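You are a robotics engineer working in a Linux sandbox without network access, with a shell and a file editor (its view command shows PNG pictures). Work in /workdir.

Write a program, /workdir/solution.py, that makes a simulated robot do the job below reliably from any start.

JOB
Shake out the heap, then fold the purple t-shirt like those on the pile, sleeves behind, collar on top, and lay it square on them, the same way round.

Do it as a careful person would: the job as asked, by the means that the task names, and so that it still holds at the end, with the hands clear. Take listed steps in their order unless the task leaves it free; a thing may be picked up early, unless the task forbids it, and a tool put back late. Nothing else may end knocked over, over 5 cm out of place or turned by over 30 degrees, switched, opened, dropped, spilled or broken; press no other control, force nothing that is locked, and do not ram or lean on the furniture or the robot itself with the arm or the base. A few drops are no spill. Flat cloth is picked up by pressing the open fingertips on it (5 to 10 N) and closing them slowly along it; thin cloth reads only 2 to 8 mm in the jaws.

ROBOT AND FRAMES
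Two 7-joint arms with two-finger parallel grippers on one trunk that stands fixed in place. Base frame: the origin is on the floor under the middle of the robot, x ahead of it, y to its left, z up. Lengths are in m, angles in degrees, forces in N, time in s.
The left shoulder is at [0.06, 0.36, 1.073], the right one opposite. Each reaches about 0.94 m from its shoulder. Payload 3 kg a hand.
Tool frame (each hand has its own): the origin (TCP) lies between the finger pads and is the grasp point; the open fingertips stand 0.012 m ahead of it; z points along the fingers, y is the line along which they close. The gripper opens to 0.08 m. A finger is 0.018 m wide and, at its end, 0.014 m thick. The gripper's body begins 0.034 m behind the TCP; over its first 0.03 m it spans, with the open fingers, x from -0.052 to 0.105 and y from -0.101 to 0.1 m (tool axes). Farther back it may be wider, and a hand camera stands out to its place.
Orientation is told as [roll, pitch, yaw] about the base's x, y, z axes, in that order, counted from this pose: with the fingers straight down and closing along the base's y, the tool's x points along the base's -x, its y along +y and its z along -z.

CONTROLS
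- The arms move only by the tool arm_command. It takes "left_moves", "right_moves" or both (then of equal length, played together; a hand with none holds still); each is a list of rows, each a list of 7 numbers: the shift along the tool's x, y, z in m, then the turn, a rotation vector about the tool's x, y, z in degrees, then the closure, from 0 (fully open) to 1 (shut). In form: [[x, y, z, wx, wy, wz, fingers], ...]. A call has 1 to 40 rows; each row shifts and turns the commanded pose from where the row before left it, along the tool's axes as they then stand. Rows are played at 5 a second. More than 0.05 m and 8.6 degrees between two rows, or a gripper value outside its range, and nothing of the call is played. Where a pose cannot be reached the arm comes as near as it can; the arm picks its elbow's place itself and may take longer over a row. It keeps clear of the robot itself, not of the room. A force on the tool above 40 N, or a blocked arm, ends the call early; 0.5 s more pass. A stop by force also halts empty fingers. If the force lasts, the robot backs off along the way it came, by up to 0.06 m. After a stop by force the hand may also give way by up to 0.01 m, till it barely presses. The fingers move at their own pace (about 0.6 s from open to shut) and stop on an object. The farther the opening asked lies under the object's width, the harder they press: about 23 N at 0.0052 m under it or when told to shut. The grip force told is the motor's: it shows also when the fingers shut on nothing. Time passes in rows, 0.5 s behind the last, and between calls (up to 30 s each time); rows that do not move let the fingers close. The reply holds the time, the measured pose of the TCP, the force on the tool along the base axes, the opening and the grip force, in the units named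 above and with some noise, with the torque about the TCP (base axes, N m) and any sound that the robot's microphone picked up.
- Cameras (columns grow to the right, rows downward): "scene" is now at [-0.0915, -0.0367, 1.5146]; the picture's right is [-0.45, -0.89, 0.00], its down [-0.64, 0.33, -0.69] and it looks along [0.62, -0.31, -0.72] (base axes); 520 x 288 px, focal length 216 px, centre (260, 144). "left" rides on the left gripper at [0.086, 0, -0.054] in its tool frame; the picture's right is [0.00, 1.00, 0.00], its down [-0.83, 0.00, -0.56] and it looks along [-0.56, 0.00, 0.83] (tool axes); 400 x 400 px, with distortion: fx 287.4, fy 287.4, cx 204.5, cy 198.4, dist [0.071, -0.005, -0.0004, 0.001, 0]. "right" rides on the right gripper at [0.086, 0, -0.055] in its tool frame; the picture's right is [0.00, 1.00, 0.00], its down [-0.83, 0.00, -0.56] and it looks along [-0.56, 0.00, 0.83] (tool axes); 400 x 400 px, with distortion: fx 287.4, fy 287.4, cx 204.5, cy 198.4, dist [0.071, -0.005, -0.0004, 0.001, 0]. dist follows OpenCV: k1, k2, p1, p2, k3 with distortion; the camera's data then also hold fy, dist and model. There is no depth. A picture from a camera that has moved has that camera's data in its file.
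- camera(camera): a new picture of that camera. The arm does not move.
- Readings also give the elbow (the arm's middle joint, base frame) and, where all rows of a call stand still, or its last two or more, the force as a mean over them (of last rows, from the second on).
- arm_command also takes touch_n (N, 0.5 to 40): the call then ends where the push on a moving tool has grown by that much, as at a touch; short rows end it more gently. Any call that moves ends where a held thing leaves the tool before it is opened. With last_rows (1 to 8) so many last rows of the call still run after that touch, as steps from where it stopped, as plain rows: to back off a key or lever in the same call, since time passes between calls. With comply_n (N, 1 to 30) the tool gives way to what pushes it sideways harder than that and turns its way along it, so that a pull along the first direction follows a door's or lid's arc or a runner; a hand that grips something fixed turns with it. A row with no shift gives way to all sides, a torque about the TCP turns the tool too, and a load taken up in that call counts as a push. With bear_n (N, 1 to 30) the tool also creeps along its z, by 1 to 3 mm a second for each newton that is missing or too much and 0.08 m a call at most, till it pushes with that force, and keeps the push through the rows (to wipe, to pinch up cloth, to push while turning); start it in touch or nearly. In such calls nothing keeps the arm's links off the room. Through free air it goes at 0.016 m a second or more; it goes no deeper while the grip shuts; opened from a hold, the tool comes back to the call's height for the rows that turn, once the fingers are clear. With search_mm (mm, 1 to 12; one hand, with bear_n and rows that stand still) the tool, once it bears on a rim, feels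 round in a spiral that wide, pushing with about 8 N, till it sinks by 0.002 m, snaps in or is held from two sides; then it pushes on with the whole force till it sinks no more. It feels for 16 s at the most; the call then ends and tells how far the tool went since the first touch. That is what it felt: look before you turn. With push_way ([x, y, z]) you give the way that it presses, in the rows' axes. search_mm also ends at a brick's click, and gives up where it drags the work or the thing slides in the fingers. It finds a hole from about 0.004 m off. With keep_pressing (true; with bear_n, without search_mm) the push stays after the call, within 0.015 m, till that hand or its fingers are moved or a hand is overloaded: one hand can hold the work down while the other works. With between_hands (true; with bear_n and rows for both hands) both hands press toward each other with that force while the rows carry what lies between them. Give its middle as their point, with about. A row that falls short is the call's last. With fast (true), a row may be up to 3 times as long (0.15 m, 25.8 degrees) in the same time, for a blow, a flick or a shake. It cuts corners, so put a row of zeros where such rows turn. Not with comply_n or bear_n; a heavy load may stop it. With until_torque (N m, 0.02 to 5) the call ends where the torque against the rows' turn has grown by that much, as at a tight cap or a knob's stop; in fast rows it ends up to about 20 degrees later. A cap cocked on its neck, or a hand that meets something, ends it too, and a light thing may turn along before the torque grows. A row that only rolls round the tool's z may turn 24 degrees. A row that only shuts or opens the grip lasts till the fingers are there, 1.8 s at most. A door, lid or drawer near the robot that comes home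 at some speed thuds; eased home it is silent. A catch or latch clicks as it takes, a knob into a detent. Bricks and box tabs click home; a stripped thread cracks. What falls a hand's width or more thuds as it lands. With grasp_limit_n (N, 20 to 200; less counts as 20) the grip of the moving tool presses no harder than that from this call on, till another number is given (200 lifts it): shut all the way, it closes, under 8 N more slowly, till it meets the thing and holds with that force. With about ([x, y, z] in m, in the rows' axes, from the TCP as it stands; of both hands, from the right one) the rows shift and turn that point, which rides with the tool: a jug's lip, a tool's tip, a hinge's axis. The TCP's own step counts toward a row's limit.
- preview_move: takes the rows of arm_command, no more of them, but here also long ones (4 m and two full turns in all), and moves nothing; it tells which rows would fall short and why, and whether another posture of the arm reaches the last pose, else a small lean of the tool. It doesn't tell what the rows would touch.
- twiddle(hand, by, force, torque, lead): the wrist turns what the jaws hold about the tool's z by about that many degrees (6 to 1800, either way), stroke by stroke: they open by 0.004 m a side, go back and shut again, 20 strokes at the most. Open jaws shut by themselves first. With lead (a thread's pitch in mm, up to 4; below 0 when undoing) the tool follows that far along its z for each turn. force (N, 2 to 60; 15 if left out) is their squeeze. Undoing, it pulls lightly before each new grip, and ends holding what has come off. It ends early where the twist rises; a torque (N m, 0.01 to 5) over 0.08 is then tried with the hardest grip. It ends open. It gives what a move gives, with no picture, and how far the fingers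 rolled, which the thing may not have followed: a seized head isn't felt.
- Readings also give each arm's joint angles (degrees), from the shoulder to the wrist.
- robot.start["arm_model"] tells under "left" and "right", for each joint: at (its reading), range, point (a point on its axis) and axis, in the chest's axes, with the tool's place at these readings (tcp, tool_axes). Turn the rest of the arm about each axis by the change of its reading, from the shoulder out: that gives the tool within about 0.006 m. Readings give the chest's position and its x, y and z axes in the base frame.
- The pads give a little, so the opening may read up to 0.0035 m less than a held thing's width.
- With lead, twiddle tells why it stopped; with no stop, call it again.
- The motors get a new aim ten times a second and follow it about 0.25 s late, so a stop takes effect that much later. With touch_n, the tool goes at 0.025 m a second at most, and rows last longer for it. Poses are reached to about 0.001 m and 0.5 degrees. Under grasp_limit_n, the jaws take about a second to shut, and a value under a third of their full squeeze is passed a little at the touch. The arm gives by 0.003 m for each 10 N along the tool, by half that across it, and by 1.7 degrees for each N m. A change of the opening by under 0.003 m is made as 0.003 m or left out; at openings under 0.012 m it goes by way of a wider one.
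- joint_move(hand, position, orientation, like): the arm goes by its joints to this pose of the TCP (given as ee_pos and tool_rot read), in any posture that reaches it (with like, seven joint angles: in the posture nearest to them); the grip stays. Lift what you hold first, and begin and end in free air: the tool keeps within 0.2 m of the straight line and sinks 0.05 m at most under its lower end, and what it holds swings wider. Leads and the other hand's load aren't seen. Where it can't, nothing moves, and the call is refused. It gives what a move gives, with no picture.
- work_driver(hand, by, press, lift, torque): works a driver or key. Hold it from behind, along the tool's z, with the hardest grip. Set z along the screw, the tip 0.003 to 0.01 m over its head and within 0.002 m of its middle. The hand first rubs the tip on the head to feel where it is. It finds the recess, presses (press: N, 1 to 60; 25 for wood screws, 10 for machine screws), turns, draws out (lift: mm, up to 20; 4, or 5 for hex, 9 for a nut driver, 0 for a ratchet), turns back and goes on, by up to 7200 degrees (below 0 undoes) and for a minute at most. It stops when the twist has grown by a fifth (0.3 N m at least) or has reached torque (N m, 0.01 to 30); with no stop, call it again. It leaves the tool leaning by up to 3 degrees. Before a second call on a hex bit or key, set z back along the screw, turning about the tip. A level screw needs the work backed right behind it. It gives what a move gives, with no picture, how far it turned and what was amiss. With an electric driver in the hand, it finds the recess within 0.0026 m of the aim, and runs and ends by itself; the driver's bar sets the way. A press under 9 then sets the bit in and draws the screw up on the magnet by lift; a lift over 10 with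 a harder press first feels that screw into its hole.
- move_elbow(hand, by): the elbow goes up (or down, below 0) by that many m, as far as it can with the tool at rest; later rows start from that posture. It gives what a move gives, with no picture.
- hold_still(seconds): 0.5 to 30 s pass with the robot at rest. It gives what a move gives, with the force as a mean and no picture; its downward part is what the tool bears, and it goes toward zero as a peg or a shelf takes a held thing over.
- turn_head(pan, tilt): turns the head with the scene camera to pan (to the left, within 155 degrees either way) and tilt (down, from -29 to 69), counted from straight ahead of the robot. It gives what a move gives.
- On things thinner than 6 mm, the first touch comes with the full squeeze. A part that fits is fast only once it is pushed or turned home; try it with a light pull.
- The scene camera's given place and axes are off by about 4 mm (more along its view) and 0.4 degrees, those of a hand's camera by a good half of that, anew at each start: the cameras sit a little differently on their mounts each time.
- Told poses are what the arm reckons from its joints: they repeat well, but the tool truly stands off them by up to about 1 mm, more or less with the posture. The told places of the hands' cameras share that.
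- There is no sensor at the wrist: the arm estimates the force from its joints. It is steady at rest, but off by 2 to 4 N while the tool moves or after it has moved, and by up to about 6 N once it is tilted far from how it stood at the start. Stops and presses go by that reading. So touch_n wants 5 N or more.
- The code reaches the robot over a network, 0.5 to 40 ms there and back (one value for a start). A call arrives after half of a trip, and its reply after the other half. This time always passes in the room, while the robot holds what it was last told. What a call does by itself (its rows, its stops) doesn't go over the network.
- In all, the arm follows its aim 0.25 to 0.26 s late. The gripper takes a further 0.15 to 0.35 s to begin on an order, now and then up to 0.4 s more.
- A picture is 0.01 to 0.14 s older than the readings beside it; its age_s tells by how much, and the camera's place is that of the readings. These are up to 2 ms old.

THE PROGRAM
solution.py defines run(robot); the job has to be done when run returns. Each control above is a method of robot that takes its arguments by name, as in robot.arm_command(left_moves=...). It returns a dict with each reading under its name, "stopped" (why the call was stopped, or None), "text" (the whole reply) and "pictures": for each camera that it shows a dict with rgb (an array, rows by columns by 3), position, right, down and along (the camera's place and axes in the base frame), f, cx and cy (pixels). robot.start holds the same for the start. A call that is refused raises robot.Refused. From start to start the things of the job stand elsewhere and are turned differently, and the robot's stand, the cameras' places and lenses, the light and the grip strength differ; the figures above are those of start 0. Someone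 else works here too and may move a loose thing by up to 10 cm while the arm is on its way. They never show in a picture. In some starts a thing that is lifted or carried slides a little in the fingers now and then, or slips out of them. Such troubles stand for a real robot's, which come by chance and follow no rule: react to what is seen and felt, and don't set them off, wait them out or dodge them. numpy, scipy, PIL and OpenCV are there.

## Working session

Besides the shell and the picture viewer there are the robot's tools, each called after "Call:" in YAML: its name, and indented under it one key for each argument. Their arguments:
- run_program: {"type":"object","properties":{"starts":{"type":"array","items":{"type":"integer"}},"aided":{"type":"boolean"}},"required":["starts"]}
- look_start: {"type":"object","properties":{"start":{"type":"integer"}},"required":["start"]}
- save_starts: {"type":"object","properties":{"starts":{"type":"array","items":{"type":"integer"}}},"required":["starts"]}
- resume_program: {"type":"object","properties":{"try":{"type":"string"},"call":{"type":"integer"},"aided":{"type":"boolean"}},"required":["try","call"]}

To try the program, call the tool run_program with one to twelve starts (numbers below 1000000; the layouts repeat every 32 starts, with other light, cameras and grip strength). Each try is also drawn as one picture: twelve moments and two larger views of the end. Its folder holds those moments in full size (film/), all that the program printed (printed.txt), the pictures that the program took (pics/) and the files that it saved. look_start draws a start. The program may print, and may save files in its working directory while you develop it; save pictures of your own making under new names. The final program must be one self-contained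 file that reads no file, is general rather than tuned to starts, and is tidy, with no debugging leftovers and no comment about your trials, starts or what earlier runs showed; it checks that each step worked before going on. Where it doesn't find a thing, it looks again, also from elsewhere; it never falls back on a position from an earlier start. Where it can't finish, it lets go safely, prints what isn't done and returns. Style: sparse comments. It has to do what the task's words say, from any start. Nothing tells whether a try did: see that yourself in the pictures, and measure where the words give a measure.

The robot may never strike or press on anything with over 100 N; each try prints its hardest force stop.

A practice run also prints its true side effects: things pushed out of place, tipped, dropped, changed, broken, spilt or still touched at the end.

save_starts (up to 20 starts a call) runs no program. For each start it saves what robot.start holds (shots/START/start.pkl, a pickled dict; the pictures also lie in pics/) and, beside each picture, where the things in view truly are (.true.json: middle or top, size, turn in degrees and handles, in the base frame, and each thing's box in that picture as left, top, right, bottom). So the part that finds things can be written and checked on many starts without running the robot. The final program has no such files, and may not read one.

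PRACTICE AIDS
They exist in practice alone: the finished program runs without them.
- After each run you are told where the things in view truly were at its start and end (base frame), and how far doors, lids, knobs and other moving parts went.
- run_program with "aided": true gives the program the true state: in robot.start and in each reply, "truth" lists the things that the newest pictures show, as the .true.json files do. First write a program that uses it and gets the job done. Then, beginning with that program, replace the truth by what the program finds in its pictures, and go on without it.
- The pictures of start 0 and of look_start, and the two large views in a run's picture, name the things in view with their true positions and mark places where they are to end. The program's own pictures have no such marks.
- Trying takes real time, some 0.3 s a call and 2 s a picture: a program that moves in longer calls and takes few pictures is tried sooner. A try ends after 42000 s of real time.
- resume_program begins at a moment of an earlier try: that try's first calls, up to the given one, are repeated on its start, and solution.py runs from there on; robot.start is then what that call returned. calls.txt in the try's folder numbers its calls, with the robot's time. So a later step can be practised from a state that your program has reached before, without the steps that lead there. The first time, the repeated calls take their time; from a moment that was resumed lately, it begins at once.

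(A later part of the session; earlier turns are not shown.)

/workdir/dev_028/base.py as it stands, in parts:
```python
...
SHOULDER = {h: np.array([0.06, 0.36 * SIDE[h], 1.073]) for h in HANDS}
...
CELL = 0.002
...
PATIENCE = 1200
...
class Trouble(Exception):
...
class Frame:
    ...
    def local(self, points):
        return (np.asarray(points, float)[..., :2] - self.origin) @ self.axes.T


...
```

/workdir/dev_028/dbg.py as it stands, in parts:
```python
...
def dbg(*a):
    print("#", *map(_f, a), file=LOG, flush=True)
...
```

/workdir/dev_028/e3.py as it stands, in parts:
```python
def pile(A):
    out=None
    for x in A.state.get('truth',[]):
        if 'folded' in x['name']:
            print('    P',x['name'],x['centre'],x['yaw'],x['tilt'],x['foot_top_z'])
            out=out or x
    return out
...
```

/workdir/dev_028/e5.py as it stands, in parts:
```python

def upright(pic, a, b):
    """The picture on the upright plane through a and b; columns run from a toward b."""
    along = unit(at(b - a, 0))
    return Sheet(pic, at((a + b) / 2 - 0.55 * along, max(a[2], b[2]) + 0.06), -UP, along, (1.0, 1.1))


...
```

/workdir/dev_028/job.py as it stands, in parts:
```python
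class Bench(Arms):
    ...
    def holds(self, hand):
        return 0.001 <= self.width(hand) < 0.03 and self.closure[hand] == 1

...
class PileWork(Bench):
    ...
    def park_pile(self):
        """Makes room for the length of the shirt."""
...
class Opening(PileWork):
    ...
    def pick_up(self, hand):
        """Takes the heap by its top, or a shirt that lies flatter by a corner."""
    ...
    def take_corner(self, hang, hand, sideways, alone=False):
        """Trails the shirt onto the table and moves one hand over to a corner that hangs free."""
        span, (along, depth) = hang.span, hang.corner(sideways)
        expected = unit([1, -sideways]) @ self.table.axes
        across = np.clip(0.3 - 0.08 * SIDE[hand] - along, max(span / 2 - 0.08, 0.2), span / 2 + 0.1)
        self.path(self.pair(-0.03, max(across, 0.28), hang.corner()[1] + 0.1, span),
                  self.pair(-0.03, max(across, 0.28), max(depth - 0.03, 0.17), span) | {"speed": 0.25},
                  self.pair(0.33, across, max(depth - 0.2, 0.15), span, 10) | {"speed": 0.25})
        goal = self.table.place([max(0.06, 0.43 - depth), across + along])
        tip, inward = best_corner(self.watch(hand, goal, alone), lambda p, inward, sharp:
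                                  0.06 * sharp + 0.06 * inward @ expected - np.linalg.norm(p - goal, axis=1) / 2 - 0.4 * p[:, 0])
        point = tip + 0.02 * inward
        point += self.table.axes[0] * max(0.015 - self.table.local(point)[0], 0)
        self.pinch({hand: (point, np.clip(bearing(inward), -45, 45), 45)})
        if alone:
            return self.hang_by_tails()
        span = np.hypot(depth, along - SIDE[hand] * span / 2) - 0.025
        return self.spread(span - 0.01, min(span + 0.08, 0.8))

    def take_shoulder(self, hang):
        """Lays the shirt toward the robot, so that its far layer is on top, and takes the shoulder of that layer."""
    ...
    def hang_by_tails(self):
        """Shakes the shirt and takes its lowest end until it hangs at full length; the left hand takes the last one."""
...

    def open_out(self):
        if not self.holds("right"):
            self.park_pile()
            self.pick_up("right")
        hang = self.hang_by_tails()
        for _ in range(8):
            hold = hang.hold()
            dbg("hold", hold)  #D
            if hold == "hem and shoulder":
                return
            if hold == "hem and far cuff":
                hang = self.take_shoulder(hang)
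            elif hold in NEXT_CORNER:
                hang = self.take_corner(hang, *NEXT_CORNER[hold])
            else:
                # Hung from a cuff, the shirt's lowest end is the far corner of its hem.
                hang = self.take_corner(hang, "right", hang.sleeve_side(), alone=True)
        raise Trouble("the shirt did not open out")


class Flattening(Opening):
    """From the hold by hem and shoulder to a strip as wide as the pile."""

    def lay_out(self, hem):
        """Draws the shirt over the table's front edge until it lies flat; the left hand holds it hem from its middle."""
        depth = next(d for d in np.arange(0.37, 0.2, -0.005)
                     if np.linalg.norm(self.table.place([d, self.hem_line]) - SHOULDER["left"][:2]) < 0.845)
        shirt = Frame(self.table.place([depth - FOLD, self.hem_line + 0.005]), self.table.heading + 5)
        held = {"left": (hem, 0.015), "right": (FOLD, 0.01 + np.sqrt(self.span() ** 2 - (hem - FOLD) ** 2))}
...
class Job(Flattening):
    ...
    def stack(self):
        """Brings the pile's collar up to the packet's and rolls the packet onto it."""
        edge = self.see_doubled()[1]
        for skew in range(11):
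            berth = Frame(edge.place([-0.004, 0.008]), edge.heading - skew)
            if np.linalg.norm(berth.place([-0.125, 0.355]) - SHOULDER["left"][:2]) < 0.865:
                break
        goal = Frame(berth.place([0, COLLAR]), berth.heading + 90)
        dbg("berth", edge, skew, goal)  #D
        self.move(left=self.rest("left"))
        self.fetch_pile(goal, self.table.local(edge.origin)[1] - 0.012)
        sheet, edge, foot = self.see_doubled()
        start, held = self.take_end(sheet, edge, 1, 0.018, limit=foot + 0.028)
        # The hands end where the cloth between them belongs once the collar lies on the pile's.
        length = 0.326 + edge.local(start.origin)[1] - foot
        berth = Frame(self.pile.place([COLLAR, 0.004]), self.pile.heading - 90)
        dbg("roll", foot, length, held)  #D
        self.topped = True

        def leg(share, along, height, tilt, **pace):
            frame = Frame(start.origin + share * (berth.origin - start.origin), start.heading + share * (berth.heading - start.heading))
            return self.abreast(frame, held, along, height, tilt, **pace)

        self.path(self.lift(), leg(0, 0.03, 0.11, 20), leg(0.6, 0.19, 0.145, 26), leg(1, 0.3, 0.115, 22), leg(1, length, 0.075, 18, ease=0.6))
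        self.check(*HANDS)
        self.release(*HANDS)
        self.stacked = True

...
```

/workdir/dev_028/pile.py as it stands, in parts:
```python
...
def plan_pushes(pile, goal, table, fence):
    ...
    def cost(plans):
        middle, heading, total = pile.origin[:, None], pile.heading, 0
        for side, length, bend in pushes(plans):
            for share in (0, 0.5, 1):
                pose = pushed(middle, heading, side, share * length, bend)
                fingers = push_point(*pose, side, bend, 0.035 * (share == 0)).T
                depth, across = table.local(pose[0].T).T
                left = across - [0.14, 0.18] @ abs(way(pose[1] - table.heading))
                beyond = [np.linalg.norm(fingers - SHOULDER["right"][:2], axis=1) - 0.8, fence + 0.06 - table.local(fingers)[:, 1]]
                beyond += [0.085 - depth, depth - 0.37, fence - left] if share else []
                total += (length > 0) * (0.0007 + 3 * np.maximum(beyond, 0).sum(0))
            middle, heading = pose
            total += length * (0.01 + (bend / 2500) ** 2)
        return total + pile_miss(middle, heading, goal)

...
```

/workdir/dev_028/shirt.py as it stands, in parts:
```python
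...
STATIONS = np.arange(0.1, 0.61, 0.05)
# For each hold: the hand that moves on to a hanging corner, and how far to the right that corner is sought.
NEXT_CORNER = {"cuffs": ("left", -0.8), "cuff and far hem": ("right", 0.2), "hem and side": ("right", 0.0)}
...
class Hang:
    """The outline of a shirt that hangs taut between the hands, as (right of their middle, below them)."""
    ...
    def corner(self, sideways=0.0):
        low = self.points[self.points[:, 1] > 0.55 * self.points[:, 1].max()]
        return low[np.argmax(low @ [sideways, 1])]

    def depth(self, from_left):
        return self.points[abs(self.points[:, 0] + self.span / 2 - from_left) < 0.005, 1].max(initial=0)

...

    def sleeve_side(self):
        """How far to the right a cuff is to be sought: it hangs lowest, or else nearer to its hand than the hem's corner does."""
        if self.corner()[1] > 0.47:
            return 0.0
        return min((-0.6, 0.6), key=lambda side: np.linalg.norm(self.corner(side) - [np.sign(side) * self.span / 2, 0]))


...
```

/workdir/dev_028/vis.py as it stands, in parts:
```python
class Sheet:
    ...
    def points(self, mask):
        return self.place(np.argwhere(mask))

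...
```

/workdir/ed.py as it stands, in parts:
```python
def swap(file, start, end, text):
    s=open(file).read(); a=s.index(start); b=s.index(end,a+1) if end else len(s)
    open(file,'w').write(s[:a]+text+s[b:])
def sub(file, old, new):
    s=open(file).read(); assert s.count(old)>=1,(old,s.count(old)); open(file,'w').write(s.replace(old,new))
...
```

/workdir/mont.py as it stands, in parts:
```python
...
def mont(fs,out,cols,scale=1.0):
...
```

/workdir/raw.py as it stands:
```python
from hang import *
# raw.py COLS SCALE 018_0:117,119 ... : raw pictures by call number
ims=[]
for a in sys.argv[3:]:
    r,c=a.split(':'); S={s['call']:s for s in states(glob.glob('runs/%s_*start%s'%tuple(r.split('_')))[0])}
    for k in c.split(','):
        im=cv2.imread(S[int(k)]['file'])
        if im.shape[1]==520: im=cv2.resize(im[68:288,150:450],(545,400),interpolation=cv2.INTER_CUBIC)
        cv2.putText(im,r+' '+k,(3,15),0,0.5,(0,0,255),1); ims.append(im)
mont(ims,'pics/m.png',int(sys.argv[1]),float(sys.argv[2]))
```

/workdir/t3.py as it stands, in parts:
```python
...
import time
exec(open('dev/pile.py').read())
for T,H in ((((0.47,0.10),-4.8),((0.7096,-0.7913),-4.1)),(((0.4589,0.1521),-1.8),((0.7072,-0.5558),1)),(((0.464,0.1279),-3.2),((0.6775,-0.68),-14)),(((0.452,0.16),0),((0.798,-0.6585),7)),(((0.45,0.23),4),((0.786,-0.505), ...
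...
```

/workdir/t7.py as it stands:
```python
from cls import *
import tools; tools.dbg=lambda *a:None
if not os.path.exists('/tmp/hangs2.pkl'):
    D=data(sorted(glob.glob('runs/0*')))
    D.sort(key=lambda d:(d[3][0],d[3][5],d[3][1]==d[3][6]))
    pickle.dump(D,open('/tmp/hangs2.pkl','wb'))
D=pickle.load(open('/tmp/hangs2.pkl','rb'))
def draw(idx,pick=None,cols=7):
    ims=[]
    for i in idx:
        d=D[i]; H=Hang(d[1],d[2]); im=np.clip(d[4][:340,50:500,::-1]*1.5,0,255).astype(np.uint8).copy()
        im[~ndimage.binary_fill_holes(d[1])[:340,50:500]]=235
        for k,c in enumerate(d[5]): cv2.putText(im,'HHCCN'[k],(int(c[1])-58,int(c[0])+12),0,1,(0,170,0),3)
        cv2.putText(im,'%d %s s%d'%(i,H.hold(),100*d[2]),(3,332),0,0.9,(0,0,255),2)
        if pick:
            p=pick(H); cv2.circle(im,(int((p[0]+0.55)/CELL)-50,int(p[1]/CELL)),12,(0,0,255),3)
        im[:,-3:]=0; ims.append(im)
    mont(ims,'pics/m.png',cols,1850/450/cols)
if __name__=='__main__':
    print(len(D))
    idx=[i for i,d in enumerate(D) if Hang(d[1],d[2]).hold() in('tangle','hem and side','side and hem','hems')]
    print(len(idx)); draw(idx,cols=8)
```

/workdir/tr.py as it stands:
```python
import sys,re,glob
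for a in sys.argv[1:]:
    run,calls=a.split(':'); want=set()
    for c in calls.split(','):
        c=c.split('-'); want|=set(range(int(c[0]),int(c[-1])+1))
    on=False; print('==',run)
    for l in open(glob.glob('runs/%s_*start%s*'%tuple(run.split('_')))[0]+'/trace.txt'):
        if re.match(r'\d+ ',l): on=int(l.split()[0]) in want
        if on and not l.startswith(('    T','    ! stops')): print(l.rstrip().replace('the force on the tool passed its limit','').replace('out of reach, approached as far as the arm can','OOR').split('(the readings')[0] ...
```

View /workdir/pics/m.png

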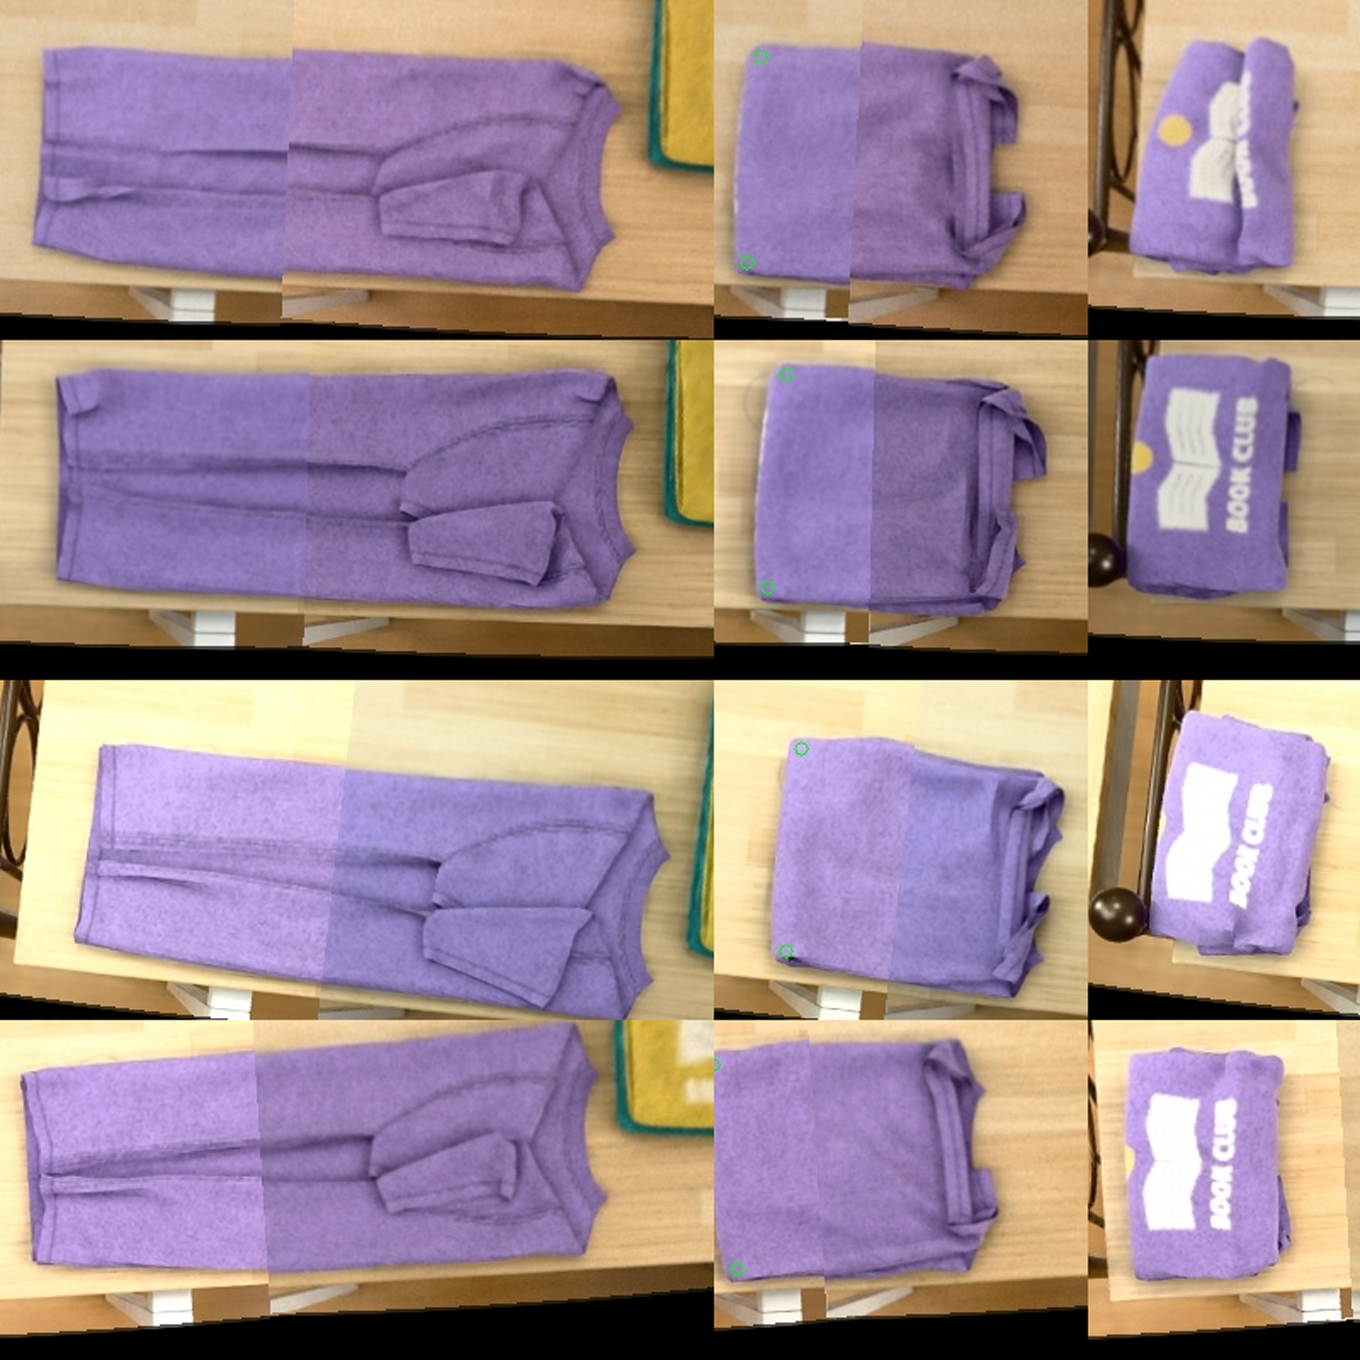

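```bash
cd /workdir && python3 tr.py 028_101:209-219 028_106:241-251 028_121:132-142 | cut -c1-150; python3 raw.py 3 1.2 028_101:213 028_106:245 028_121:136
```

```text
== 028_101
209 391.1 look<view<overview ['right']
# box Frame([0.5771,-0.2059],-1.7) [0.2848,0.34]
210 394.4 pinch<take_end<double_back 14:35:26
    l [0.4605,-0.0466,0.7642] [0,-12,-61] F [0.4,1.8,1.4] w 0.04 0.2 e [0.22,0.18,1.29] q [49,34,-1,127,24,8,-37]
    r [0.7017,-0.0664,0.7654] [0,-18,67] F [0.3,-0.8,0.5] w 0.04 0.1 e [0.37,-0.37,1.18] q [-12,59,37,95,-38,26,-27]
211 397.6 grip<gather<pinch 14:36:33
    l [0.4618,-0.0468,0.7575] [0,-12,-61] F [4.1,2.5,5.1] w 0.004 27.4 e [0.23,0.17,1.28] q [48,35,0,126,24,7,-37]
    r [0.7011,-0.0638,0.761] [0,-18,67] F [-3.1,-0.1,4.8] w 0.0072 13.8 e [0.37,-0.37,1.18] q [-11,60,37,95,-37,26,-27]
# corners Frame([0.5755,-0.1932],-3.1) [[-0.1212,-0.1389],[0.1193,-0.1359]]
212 400.8 double_back<fold<persist 14:37:37
    l [0.473,0.2073,0.9298] [-0,-30,-63] F [4.6,0,-1.9] w 0.004 27.1 e [0.12,0.43,1.39] q [-100,17,118,159,35,11,-80]
    r [0.7137,0.1804,0.9253] [-0,-30,67] F [-1.3,-3.1,-3] w 0.0047 26.7 e [0.35,-0.24,1.16] q [12,63,42,64,-30,38,-20]
213 400.8 look<glance<double_back ['scene']
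# drawn 0.2304
214 403.2 double_back<fold<persist 14:38:30
    l [0.4627,0.0037,0.7819] [0,-22,-63] F [5.3,2.5,-1.7] w 0.004 27.8 e [0.27,0.25,1.3] q [19,32,26,137,34,-8,-59]
    r [0.7042,-0.0132,0.7845] [-0,-23,67] F [-3.3,-0.1,1.4] w 0.0047 27.2 e [0.37,-0.35,1.18] q [-7,60,38,92,-35,24,-26]
215 405.0 release<double_back<fold 14:39:13
    l [0.4619,0.0029,0.8625] [0,-22,-63] F [0.3,1.4,-0.5] w 0.04 0.1 e [0.2,0.26,1.35] q [24,17,20,141,34,3,-54]
    r [0.7042,-0.0139,0.8625] [-0,-22,67] F [1.8,-1.4,-3.1] w 0.04 0.0 e [0.35,-0.36,1.22] q [-12,52,44,95,-34,30,-25]
216 407.4 overview<see_doubled<stack 14:39:33
    l [0.5408,0.0359,1.186] [0,8,-2] F [2.4,0.6,-0.4] w 0.0796 0.1 e [0.17,0.31,1.37] q [8,9,27,90,0,89,32]
    r [0.5229,-0.3442,1.185] [0,8,-3] F [1.2,-0.8,-3] w 0.0799 0.2 e [0.08,-0.25,1.38] q [-63,-24,54,114,18,89,-12]
217 408.7 unwind<overview<see_doubled 14:39:34
    l [0.5409,0.0355,1.186] [0,8,-3] F [1.2,1.2,-1.5] w 0.0796 0.1 e [0.17,0.29,1.37] q [33,8,-0,90,4,89,30]
    r [0.5227,-0.3437,1.185] [0,8,-3] F [1,-1.3,-1.8] w 0.0799 0.0 e [0.08,-0.25,1.38] q [-63,-24,54,114,18,89,-12]
218 408.7 look<view<overview ['left']
219 408.7 look<view<overview ['right']
# box Frame([0.5867,0.0435],-1.3) [0.2774,0.1925]
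# berth Frame([0.5751,-0.0581],3.2) 5 Frame([0.5654,-0.2592],88.2)
== 028_106
241 424.6 look<view<overview ['right']
# box Frame([0.5916,-0.2276],-5.3) [0.283,0.3347]
242 427.7 pinch<take_end<double_back 14:46:59
    l [0.4783,-0.0672,0.7679] [0,-12,-63] F [2.3,-1.3,1] w 0.04 0.0 e [0.23,0.17,1.28] q [48,36,-1,122,18,12,-32]
    r [0.727,-0.0972,0.7691] [0,-18,66] F [-0.6,-0.3,2.1] w 0.0406 0.3 e [0.37,-0.38,1.17] q [-14,60,38,92,-36,29,-30]
243 430.9 grip<gather<pinch 14:48:31
    l [0.4795,-0.0686,0.76] [0,-12,-63] F [3.6,-1.1,4.7] w 0.004 11.5 e [0.23,0.17,1.27] q [48,38,-1,121,18,11,-32]
    r [0.7261,-0.0963,0.7652] [0,-18,66] F [-3.5,1.1,6.4] w 0.0025 38.0 e [0.37,-0.38,1.17] q [-13,60,37,92,-36,28,-30]
# corners Frame([0.593,-0.2152],-4.4) [[-0.1238,-0.134],[0.1252,-0.1313]]
244 434.0 double_back<fold<persist 14:49:43
    l [0.4975,0.1896,0.9342] [-0,-30,-64] F [5.3,-3.3,-0.7] w 0.0038 11.3 e [0.1,0.28,1.39] q [-54,-13,74,148,74,34,-106]
    r [0.747,0.1557,0.9335] [0,-30,65] F [-1.7,-1.7,0] w 0.0023 37.9 e [0.36,-0.24,1.15] q [12,65,42,58,-29,41,-23]
245 434.0 look<glance<double_back ['scene']
# drawn 0.2195
246 436.3 double_back<fold<persist 14:50:47
    l [0.4842,-0.0008,0.7857] [0,-22,-64] F [4.8,0.4,2.5] w 0.0038 10.9 e [0.27,0.25,1.3] q [20,32,22,134,27,-4,-54]
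    r [0.7313,-0.0273,0.7863] [0,-22,66] F [-1.5,0.9,2.5] w 0.0023 38.0 e [0.37,-0.35,1.16] q [-8,62,39,87,-34,28,-28]
247 438.1 release<double_back<fold 14:51:26
    l [0.4827,-0.0009,0.8658] [0,-22,-64] F [3.8,-2.2,-0.2] w 0.0398 0.0 e [0.21,0.27,1.35] q [23,18,20,138,26,6,-50]
    r [0.7315,-0.0273,0.8665] [0,-22,66] F [-0.3,0.3,-0.4] w 0.0404 0.1 e [0.36,-0.36,1.21] q [-11,54,43,90,-30,33,-28]
248 440.4 overview<see_doubled<stack 14:51:31
    l [0.5582,0.0162,1.19] [0,8,-2] F [1.6,-1.3,-0.4] w 0.08 0.0 e [0.2,0.29,1.36] q [13,14,24,83,-1,91,35]
    r [0.5459,-0.3624,1.191] [-0,8,-2] F [-0.8,0.7,-0.8] w 0.08 0.0 e [0.1,-0.3,1.39] q [-60,-15,53,109,11,89,-8]
249 441.8 unwind<overview<see_doubled 14:51:33
    l [0.5589,0.0159,1.19] [-0,8,-2] F [3.1,0.2,1] w 0.08 0.0 e [0.19,0.28,1.36] q [33,13,-0,82,4,91,31]
    r [0.5458,-0.3625,1.192] [-0,8,-2] F [-1.4,0.6,-0.2] w 0.08 0.0 e [0.1,-0.3,1.39] q [-60,-15,53,109,11,89,-8]
250 441.8 look<view<overview ['left']
251 441.8 look<view<overview ['right']
# box Frame([0.6102,0.0462],-5.6) [0.2889,0.2004]
# berth Frame([0.6014,-0.0542],-4.8) 0 Frame([0.5805,-0.2542],85.2)
== 028_121
132 247.2 look<view<overview ['right']
# box Frame([0.5541,-0.2439],-8.7) [0.281,0.3305]
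133 250.7 pinch<take_end<double_back 14:00:21
    l [0.4532,-0.0918,0.7685] [0,-12,-67] F [-2,-2.8,1] w 0.04 0.0 e [0.23,0.17,1.28] q [49,36,1,122,15,10,-31]
    r [0.685,-0.1147,0.77] [0,-18,62] F [-0.9,0.3,0.1] w 0.0401 0.0 e [0.27,-0.14,1.21] q [-124,-54,140,101,75,41,-90]
134 254.4 grip<gather<pinch 14:02:11
    l [0.4558,-0.0926,0.7643] [1,-12,-67] F [1.7,-0.7,4.3] w 0.0074 8.8 e [0.23,0.16,1.28] q [49,37,1,121,15,10,-31]
    r [0.6843,-0.1132,0.7649] [0,-18,62] F [-3,1.3,4.8] w 0.0035 21.8 e [0.27,-0.14,1.2] q [-124,-55,141,100,76,40,-90]
# corners Frame([0.551,-0.2308],-8.7) [[-0.1186,-0.1203],[0.1174,-0.1382]]
135 257.4 double_back<fold<persist 14:03:27
    l [0.487,0.1503,0.9349] [-1,-30,-68] F [1.8,-1.7,-1] w 0.0043 22.0 e [0.1,0.28,1.39] q [-51,-11,76,148,72,32,-103]
    r [0.7234,0.1223,0.9339] [0,-30,61] F [-4.2,-0.6,-1.1] w 0.0033 21.8 e [0.25,-0.12,1.2] q [-117,-57,137,73,68,47,-60]
136 257.4 look<glance<double_back ['scene']
# drawn 0.2036
137 259.6 double_back<fold<persist 14:04:33
    l [0.4651,-0.0038,0.7906] [0,-22,-69] F [1.7,0.5,2.3] w 0.0044 22.1 e [0.27,0.26,1.3] q [17,31,26,136,29,-5,-60]
    r [0.6947,-0.065,0.7881] [0,-22,62] F [-3.6,2.7,1.3] w 0.0034 22.6 e [0.26,-0.14,1.21] q [-123,-54,142,97,77,40,-88]
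138 261.3 release<double_back<fold 14:05:33
    l [0.4624,-0.0042,0.8676] [0,-22,-69] F [-2.4,-0.7,-1.1] w 0.0404 0.0 e [0.2,0.27,1.35] q [19,17,25,140,29,6,-55]
    r [0.6951,-0.0668,0.8674] [0,-22,62] F [-0.1,0,-1.3] w 0.0404 0.0 e [0.24,-0.15,1.25] q [-118,-46,135,101,70,44,-83]
139 264.0 overview<see_doubled<stack 14:05:39
    l [0.5279,-0.0148,1.193] [0,8,-6] F [-3.3,-0.1,0.8] w 0.08 0.1 e [0.2,0.29,1.36] q [7,14,36,84,-4,91,36]
    r [0.4828,-0.3938,1.192] [0,8,-7] F [-0.2,1,-0.3] w 0.08 0.0 e [0.08,-0.19,1.35] q [-75,-39,53,118,27,95,-24]
140 265.7 unwind<overview<see_doubled 14:05:40
    l [0.5279,-0.0146,1.194] [0,8,-6] F [-2.1,-0.6,0.2] w 0.08 0.0 e [0.18,0.27,1.36] q [37,12,1,84,4,91,31]
    r [0.4828,-0.393,1.192] [0,8,-7] F [-0.9,0.6,0.3] w 0.08 0.1 e [0.08,-0.19,1.35] q [-75,-39,53,118,27,95,-24]
141 265.7 look<view<overview ['left']
142 265.7 look<view<overview ['right']
# box Frame([0.583,0.0131],-10.2) [0.2809,0.1945]
# berth Frame([0.5641,-0.085],-12.4) 0 Frame([0.5171,-0.2804],77.6)
```

View /workdir/pics/m.png

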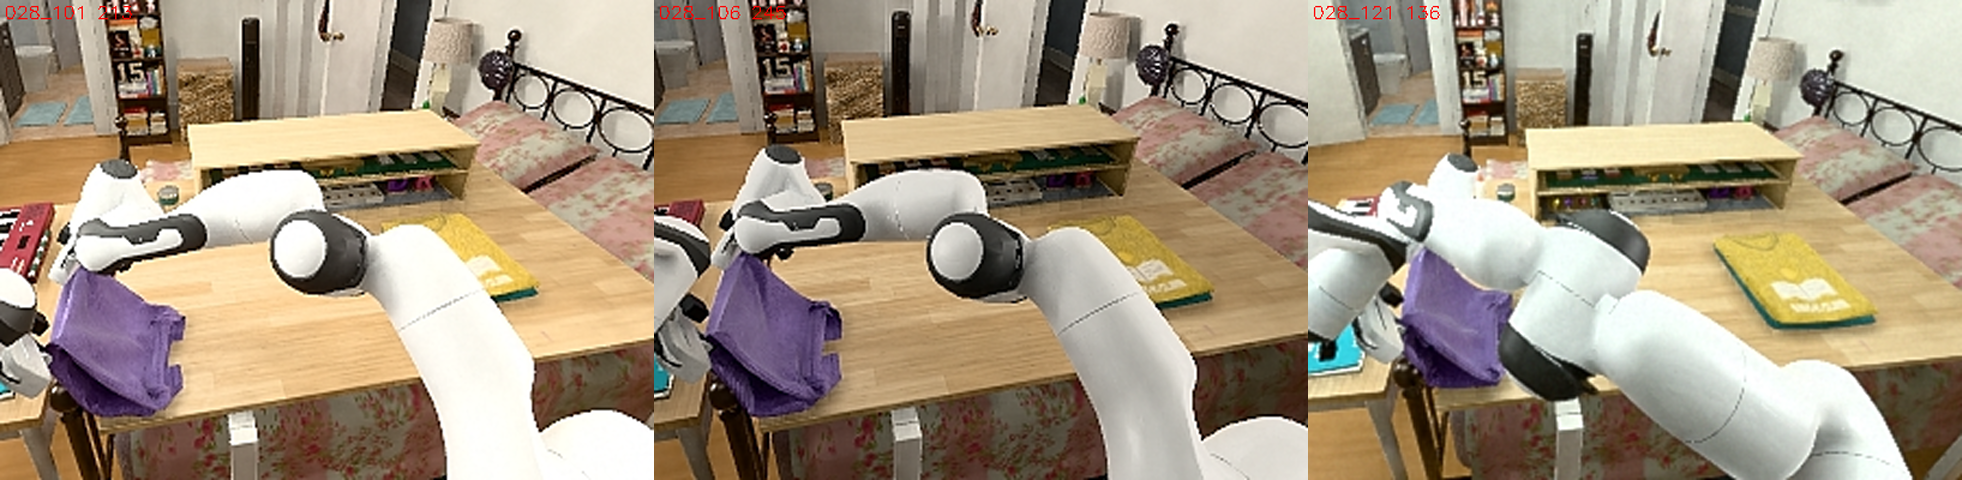

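```bash
cd /workdir && cat > /tmp/e.py <<'E'
from ed import *
swap(S,'# For each hold: the hand','def upright','''# The hanging shirt by what the left and the right hand hold: their span, then its depth every 5 cm across, in cm.
OUTLINES = {
    ("hem", "shoulder"): (61, 16, 43, 43, 43, 43, 43, 42, 42, 44, 50, 53, 53, 44),
    ("hem", "cuff"): (56, 43, 44, 45, 46, 47, 50, 51, 59, 60, 58, 42, 4, 0),
    ("hem", "neck"): (69, 16, 32, 36, 39, 38, 35, 33, 31, 29, 26, 27, 28, 27),
    ("hem", "far shoulder"): (74, 10, 18, 24, 31, 33, 34, 35, 34, 32, 29, 27, 24, 19),
    ("hem", "far cuff"): (76, 10, 16, 22, 42, 43, 42, 41, 40, 38, 37, 32, 27, 18),
    ("hem", "fold"): (58, 0, 2, 6, 10, 14, 18, 23, 28, 36, 44, 48, 43, 37),
    ("hem", "hem"): (42, 0, 0, 53, 55, 61, 61, 60, 61, 61, 55, 53, 0, 0),
    ("cuff", "cuff"): (64, 7, 17, 50, 51, 51, 51, 51, 51, 51, 51, 50, 17, 7),
    ("twist", "twist"): (74, 12, 18, 23, 27, 30, 30, 29, 24, 19, 15, 11, 9, 6),
}
READY, DIAGONAL, CUFFS = ("hem", "shoulder"), ("hem", "far cuff"), ("cuff", "cuff")
# For a hold: the hand that moves on to a hanging corner, how far to the right that is sought, and the hold this gives.
NEXT_CORNER = {
    ("hem", "cuff"): ("right", 0.0, DIAGONAL),
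    ("hem", "neck"): ("right", 0.6, DIAGONAL),
    ("hem", "far shoulder"): ("right", 0.4, ("hem", "cuff")),
    ("hem", "fold"): ("right", 0.0, DIAGONAL),
    ("hem", "hem"): ("right", 1.0, DIAGONAL),
    ("far cuff", "hem"): ("right", 0.2, CUFFS),
    ("far shoulder", "hem"): ("right", -0.3, CUFFS),
    ("shoulder", "hem"): ("right", -0.3, CUFFS),
    CUFFS: ("left", -0.8, DIAGONAL),
}


''')
swap(S,'    def depth(self, from_left):','    def sleeve_side','''    def hold(self, expected=None):
        """What the left and the right hand have hold of, if the outline tells."""
        outline = [self.span, *(self.points[abs(self.points[:, 0] - x) < 0.012, 1].max(initial=0) for x in np.linspace(-0.3, 0.3, 13))]
        misfit, hold = min((np.minimum(abs(np.r_[span, depths[::turn]] / 100 - outline), 0.12).mean() - 0.012 * (hold[::turn] == expected),
                            hold[::turn]) for hold, (span, *depths) in OUTLINES.items() for turn in (1, -1))
        dbg("hang", self.span, misfit, hold)  #D
        return hold if misfit < 0.064 else None

''')
sub(S,'> 0.55 * self.points','> 0.45 * self.points')
swap(J,'    def open_out','class Flattening','''    def open_out(self):
        if not self.holds("right"):
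            self.park_pile()
            self.pick_up("right")
        hang, expected, seen = self.hang_by_tails(), None, []
        while (hold := hang.hold(expected)) != READY:
            dbg("hold", hold)  #D
            if self.state["time"] > PATIENCE:
                raise Trouble("the shirt did not open out")
            seen, expected = [*seen, hold], None
            if hold not in (DIAGONAL, *NEXT_CORNER) or seen.count(hold) > 1 + (hold == DIAGONAL):
                # Hung from a cuff, the shirt's lowest end is the far corner of its hem.
                hang, seen = self.take_corner(hang, "right", hang.sleeve_side(), alone=True), []
            elif hold == DIAGONAL:
                hang = self.take_shoulder(hang)
            else:
                hand, sideways, expected = NEXT_CORNER[hold]
                hang = self.take_corner(hang, hand, sideways)
        dbg("hold", hold)  #D


''')
sub(J,'0.06 * sharp + 0.06 * inward','0.1 * sharp + 0.06 * inward')
sub(J,'length = 0.326 +','length = 0.322 +')
sub('dev/pile.py','''                beyond = [np.linalg.norm(fingers - SHOULDER["right"][:2], axis=1) - 0.8, fence + 0.06 - table.local(fingers)[:, 1]]
''','''                reach = np.linalg.norm(fingers - SHOULDER["right"][:2], axis=1)
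                beyond = [reach - 0.8, 0.32 - reach, fence + 0.06 - table.local(fingers)[:, 1]]
''')
E
PYTHONPATH=. python3 /tmp/e.py
cat > t13.py <<'E'
from t7 import *
import tools
rows=[]
for i,e in enumerate(D):
    H=Hang(e[1],e[2]); h=H.hold()
    if h in (READY,DIAGONAL,CUFFS,('hem','cuff')): continue
    s=NEXT_CORNER[h][1] if h in NEXT_CORNER else H.sleeve_side()
    rows.append((str(h),i,H.corner(s)))
ims=[]
for h,i,p in sorted(rows,key=lambda r:r[:2]):
    e=D[i]; im=np.clip(e[4][:340,50:500,::-1]*1.5,0,255).astype(np.uint8).copy(); im[~ndimage.binary_fill_holes(e[1])[:340,50:500]]=235
    for k,c in enumerate(e[5]): cv2.putText(im,'HHCCN'[k],(int(c[1])-58,int(c[0])+20),0,1.2,(0,170,0),4)
    cv2.circle(im,(int((p[0]+0.55)/CELL)-50,int(p[1]/CELL)),14,(0,0,255),4)
    cv2.putText(im,'%d %s'%(i,re.sub("[(') ]",'',h)),(3,332),0,1.2,(0,0,255),3); im[:,-3:]=0; ims.append(im)
print(len(ims)); mont(ims,'pics/m.png',10,1900/450/10)
E
python3 t13.py
```

```text
109
```

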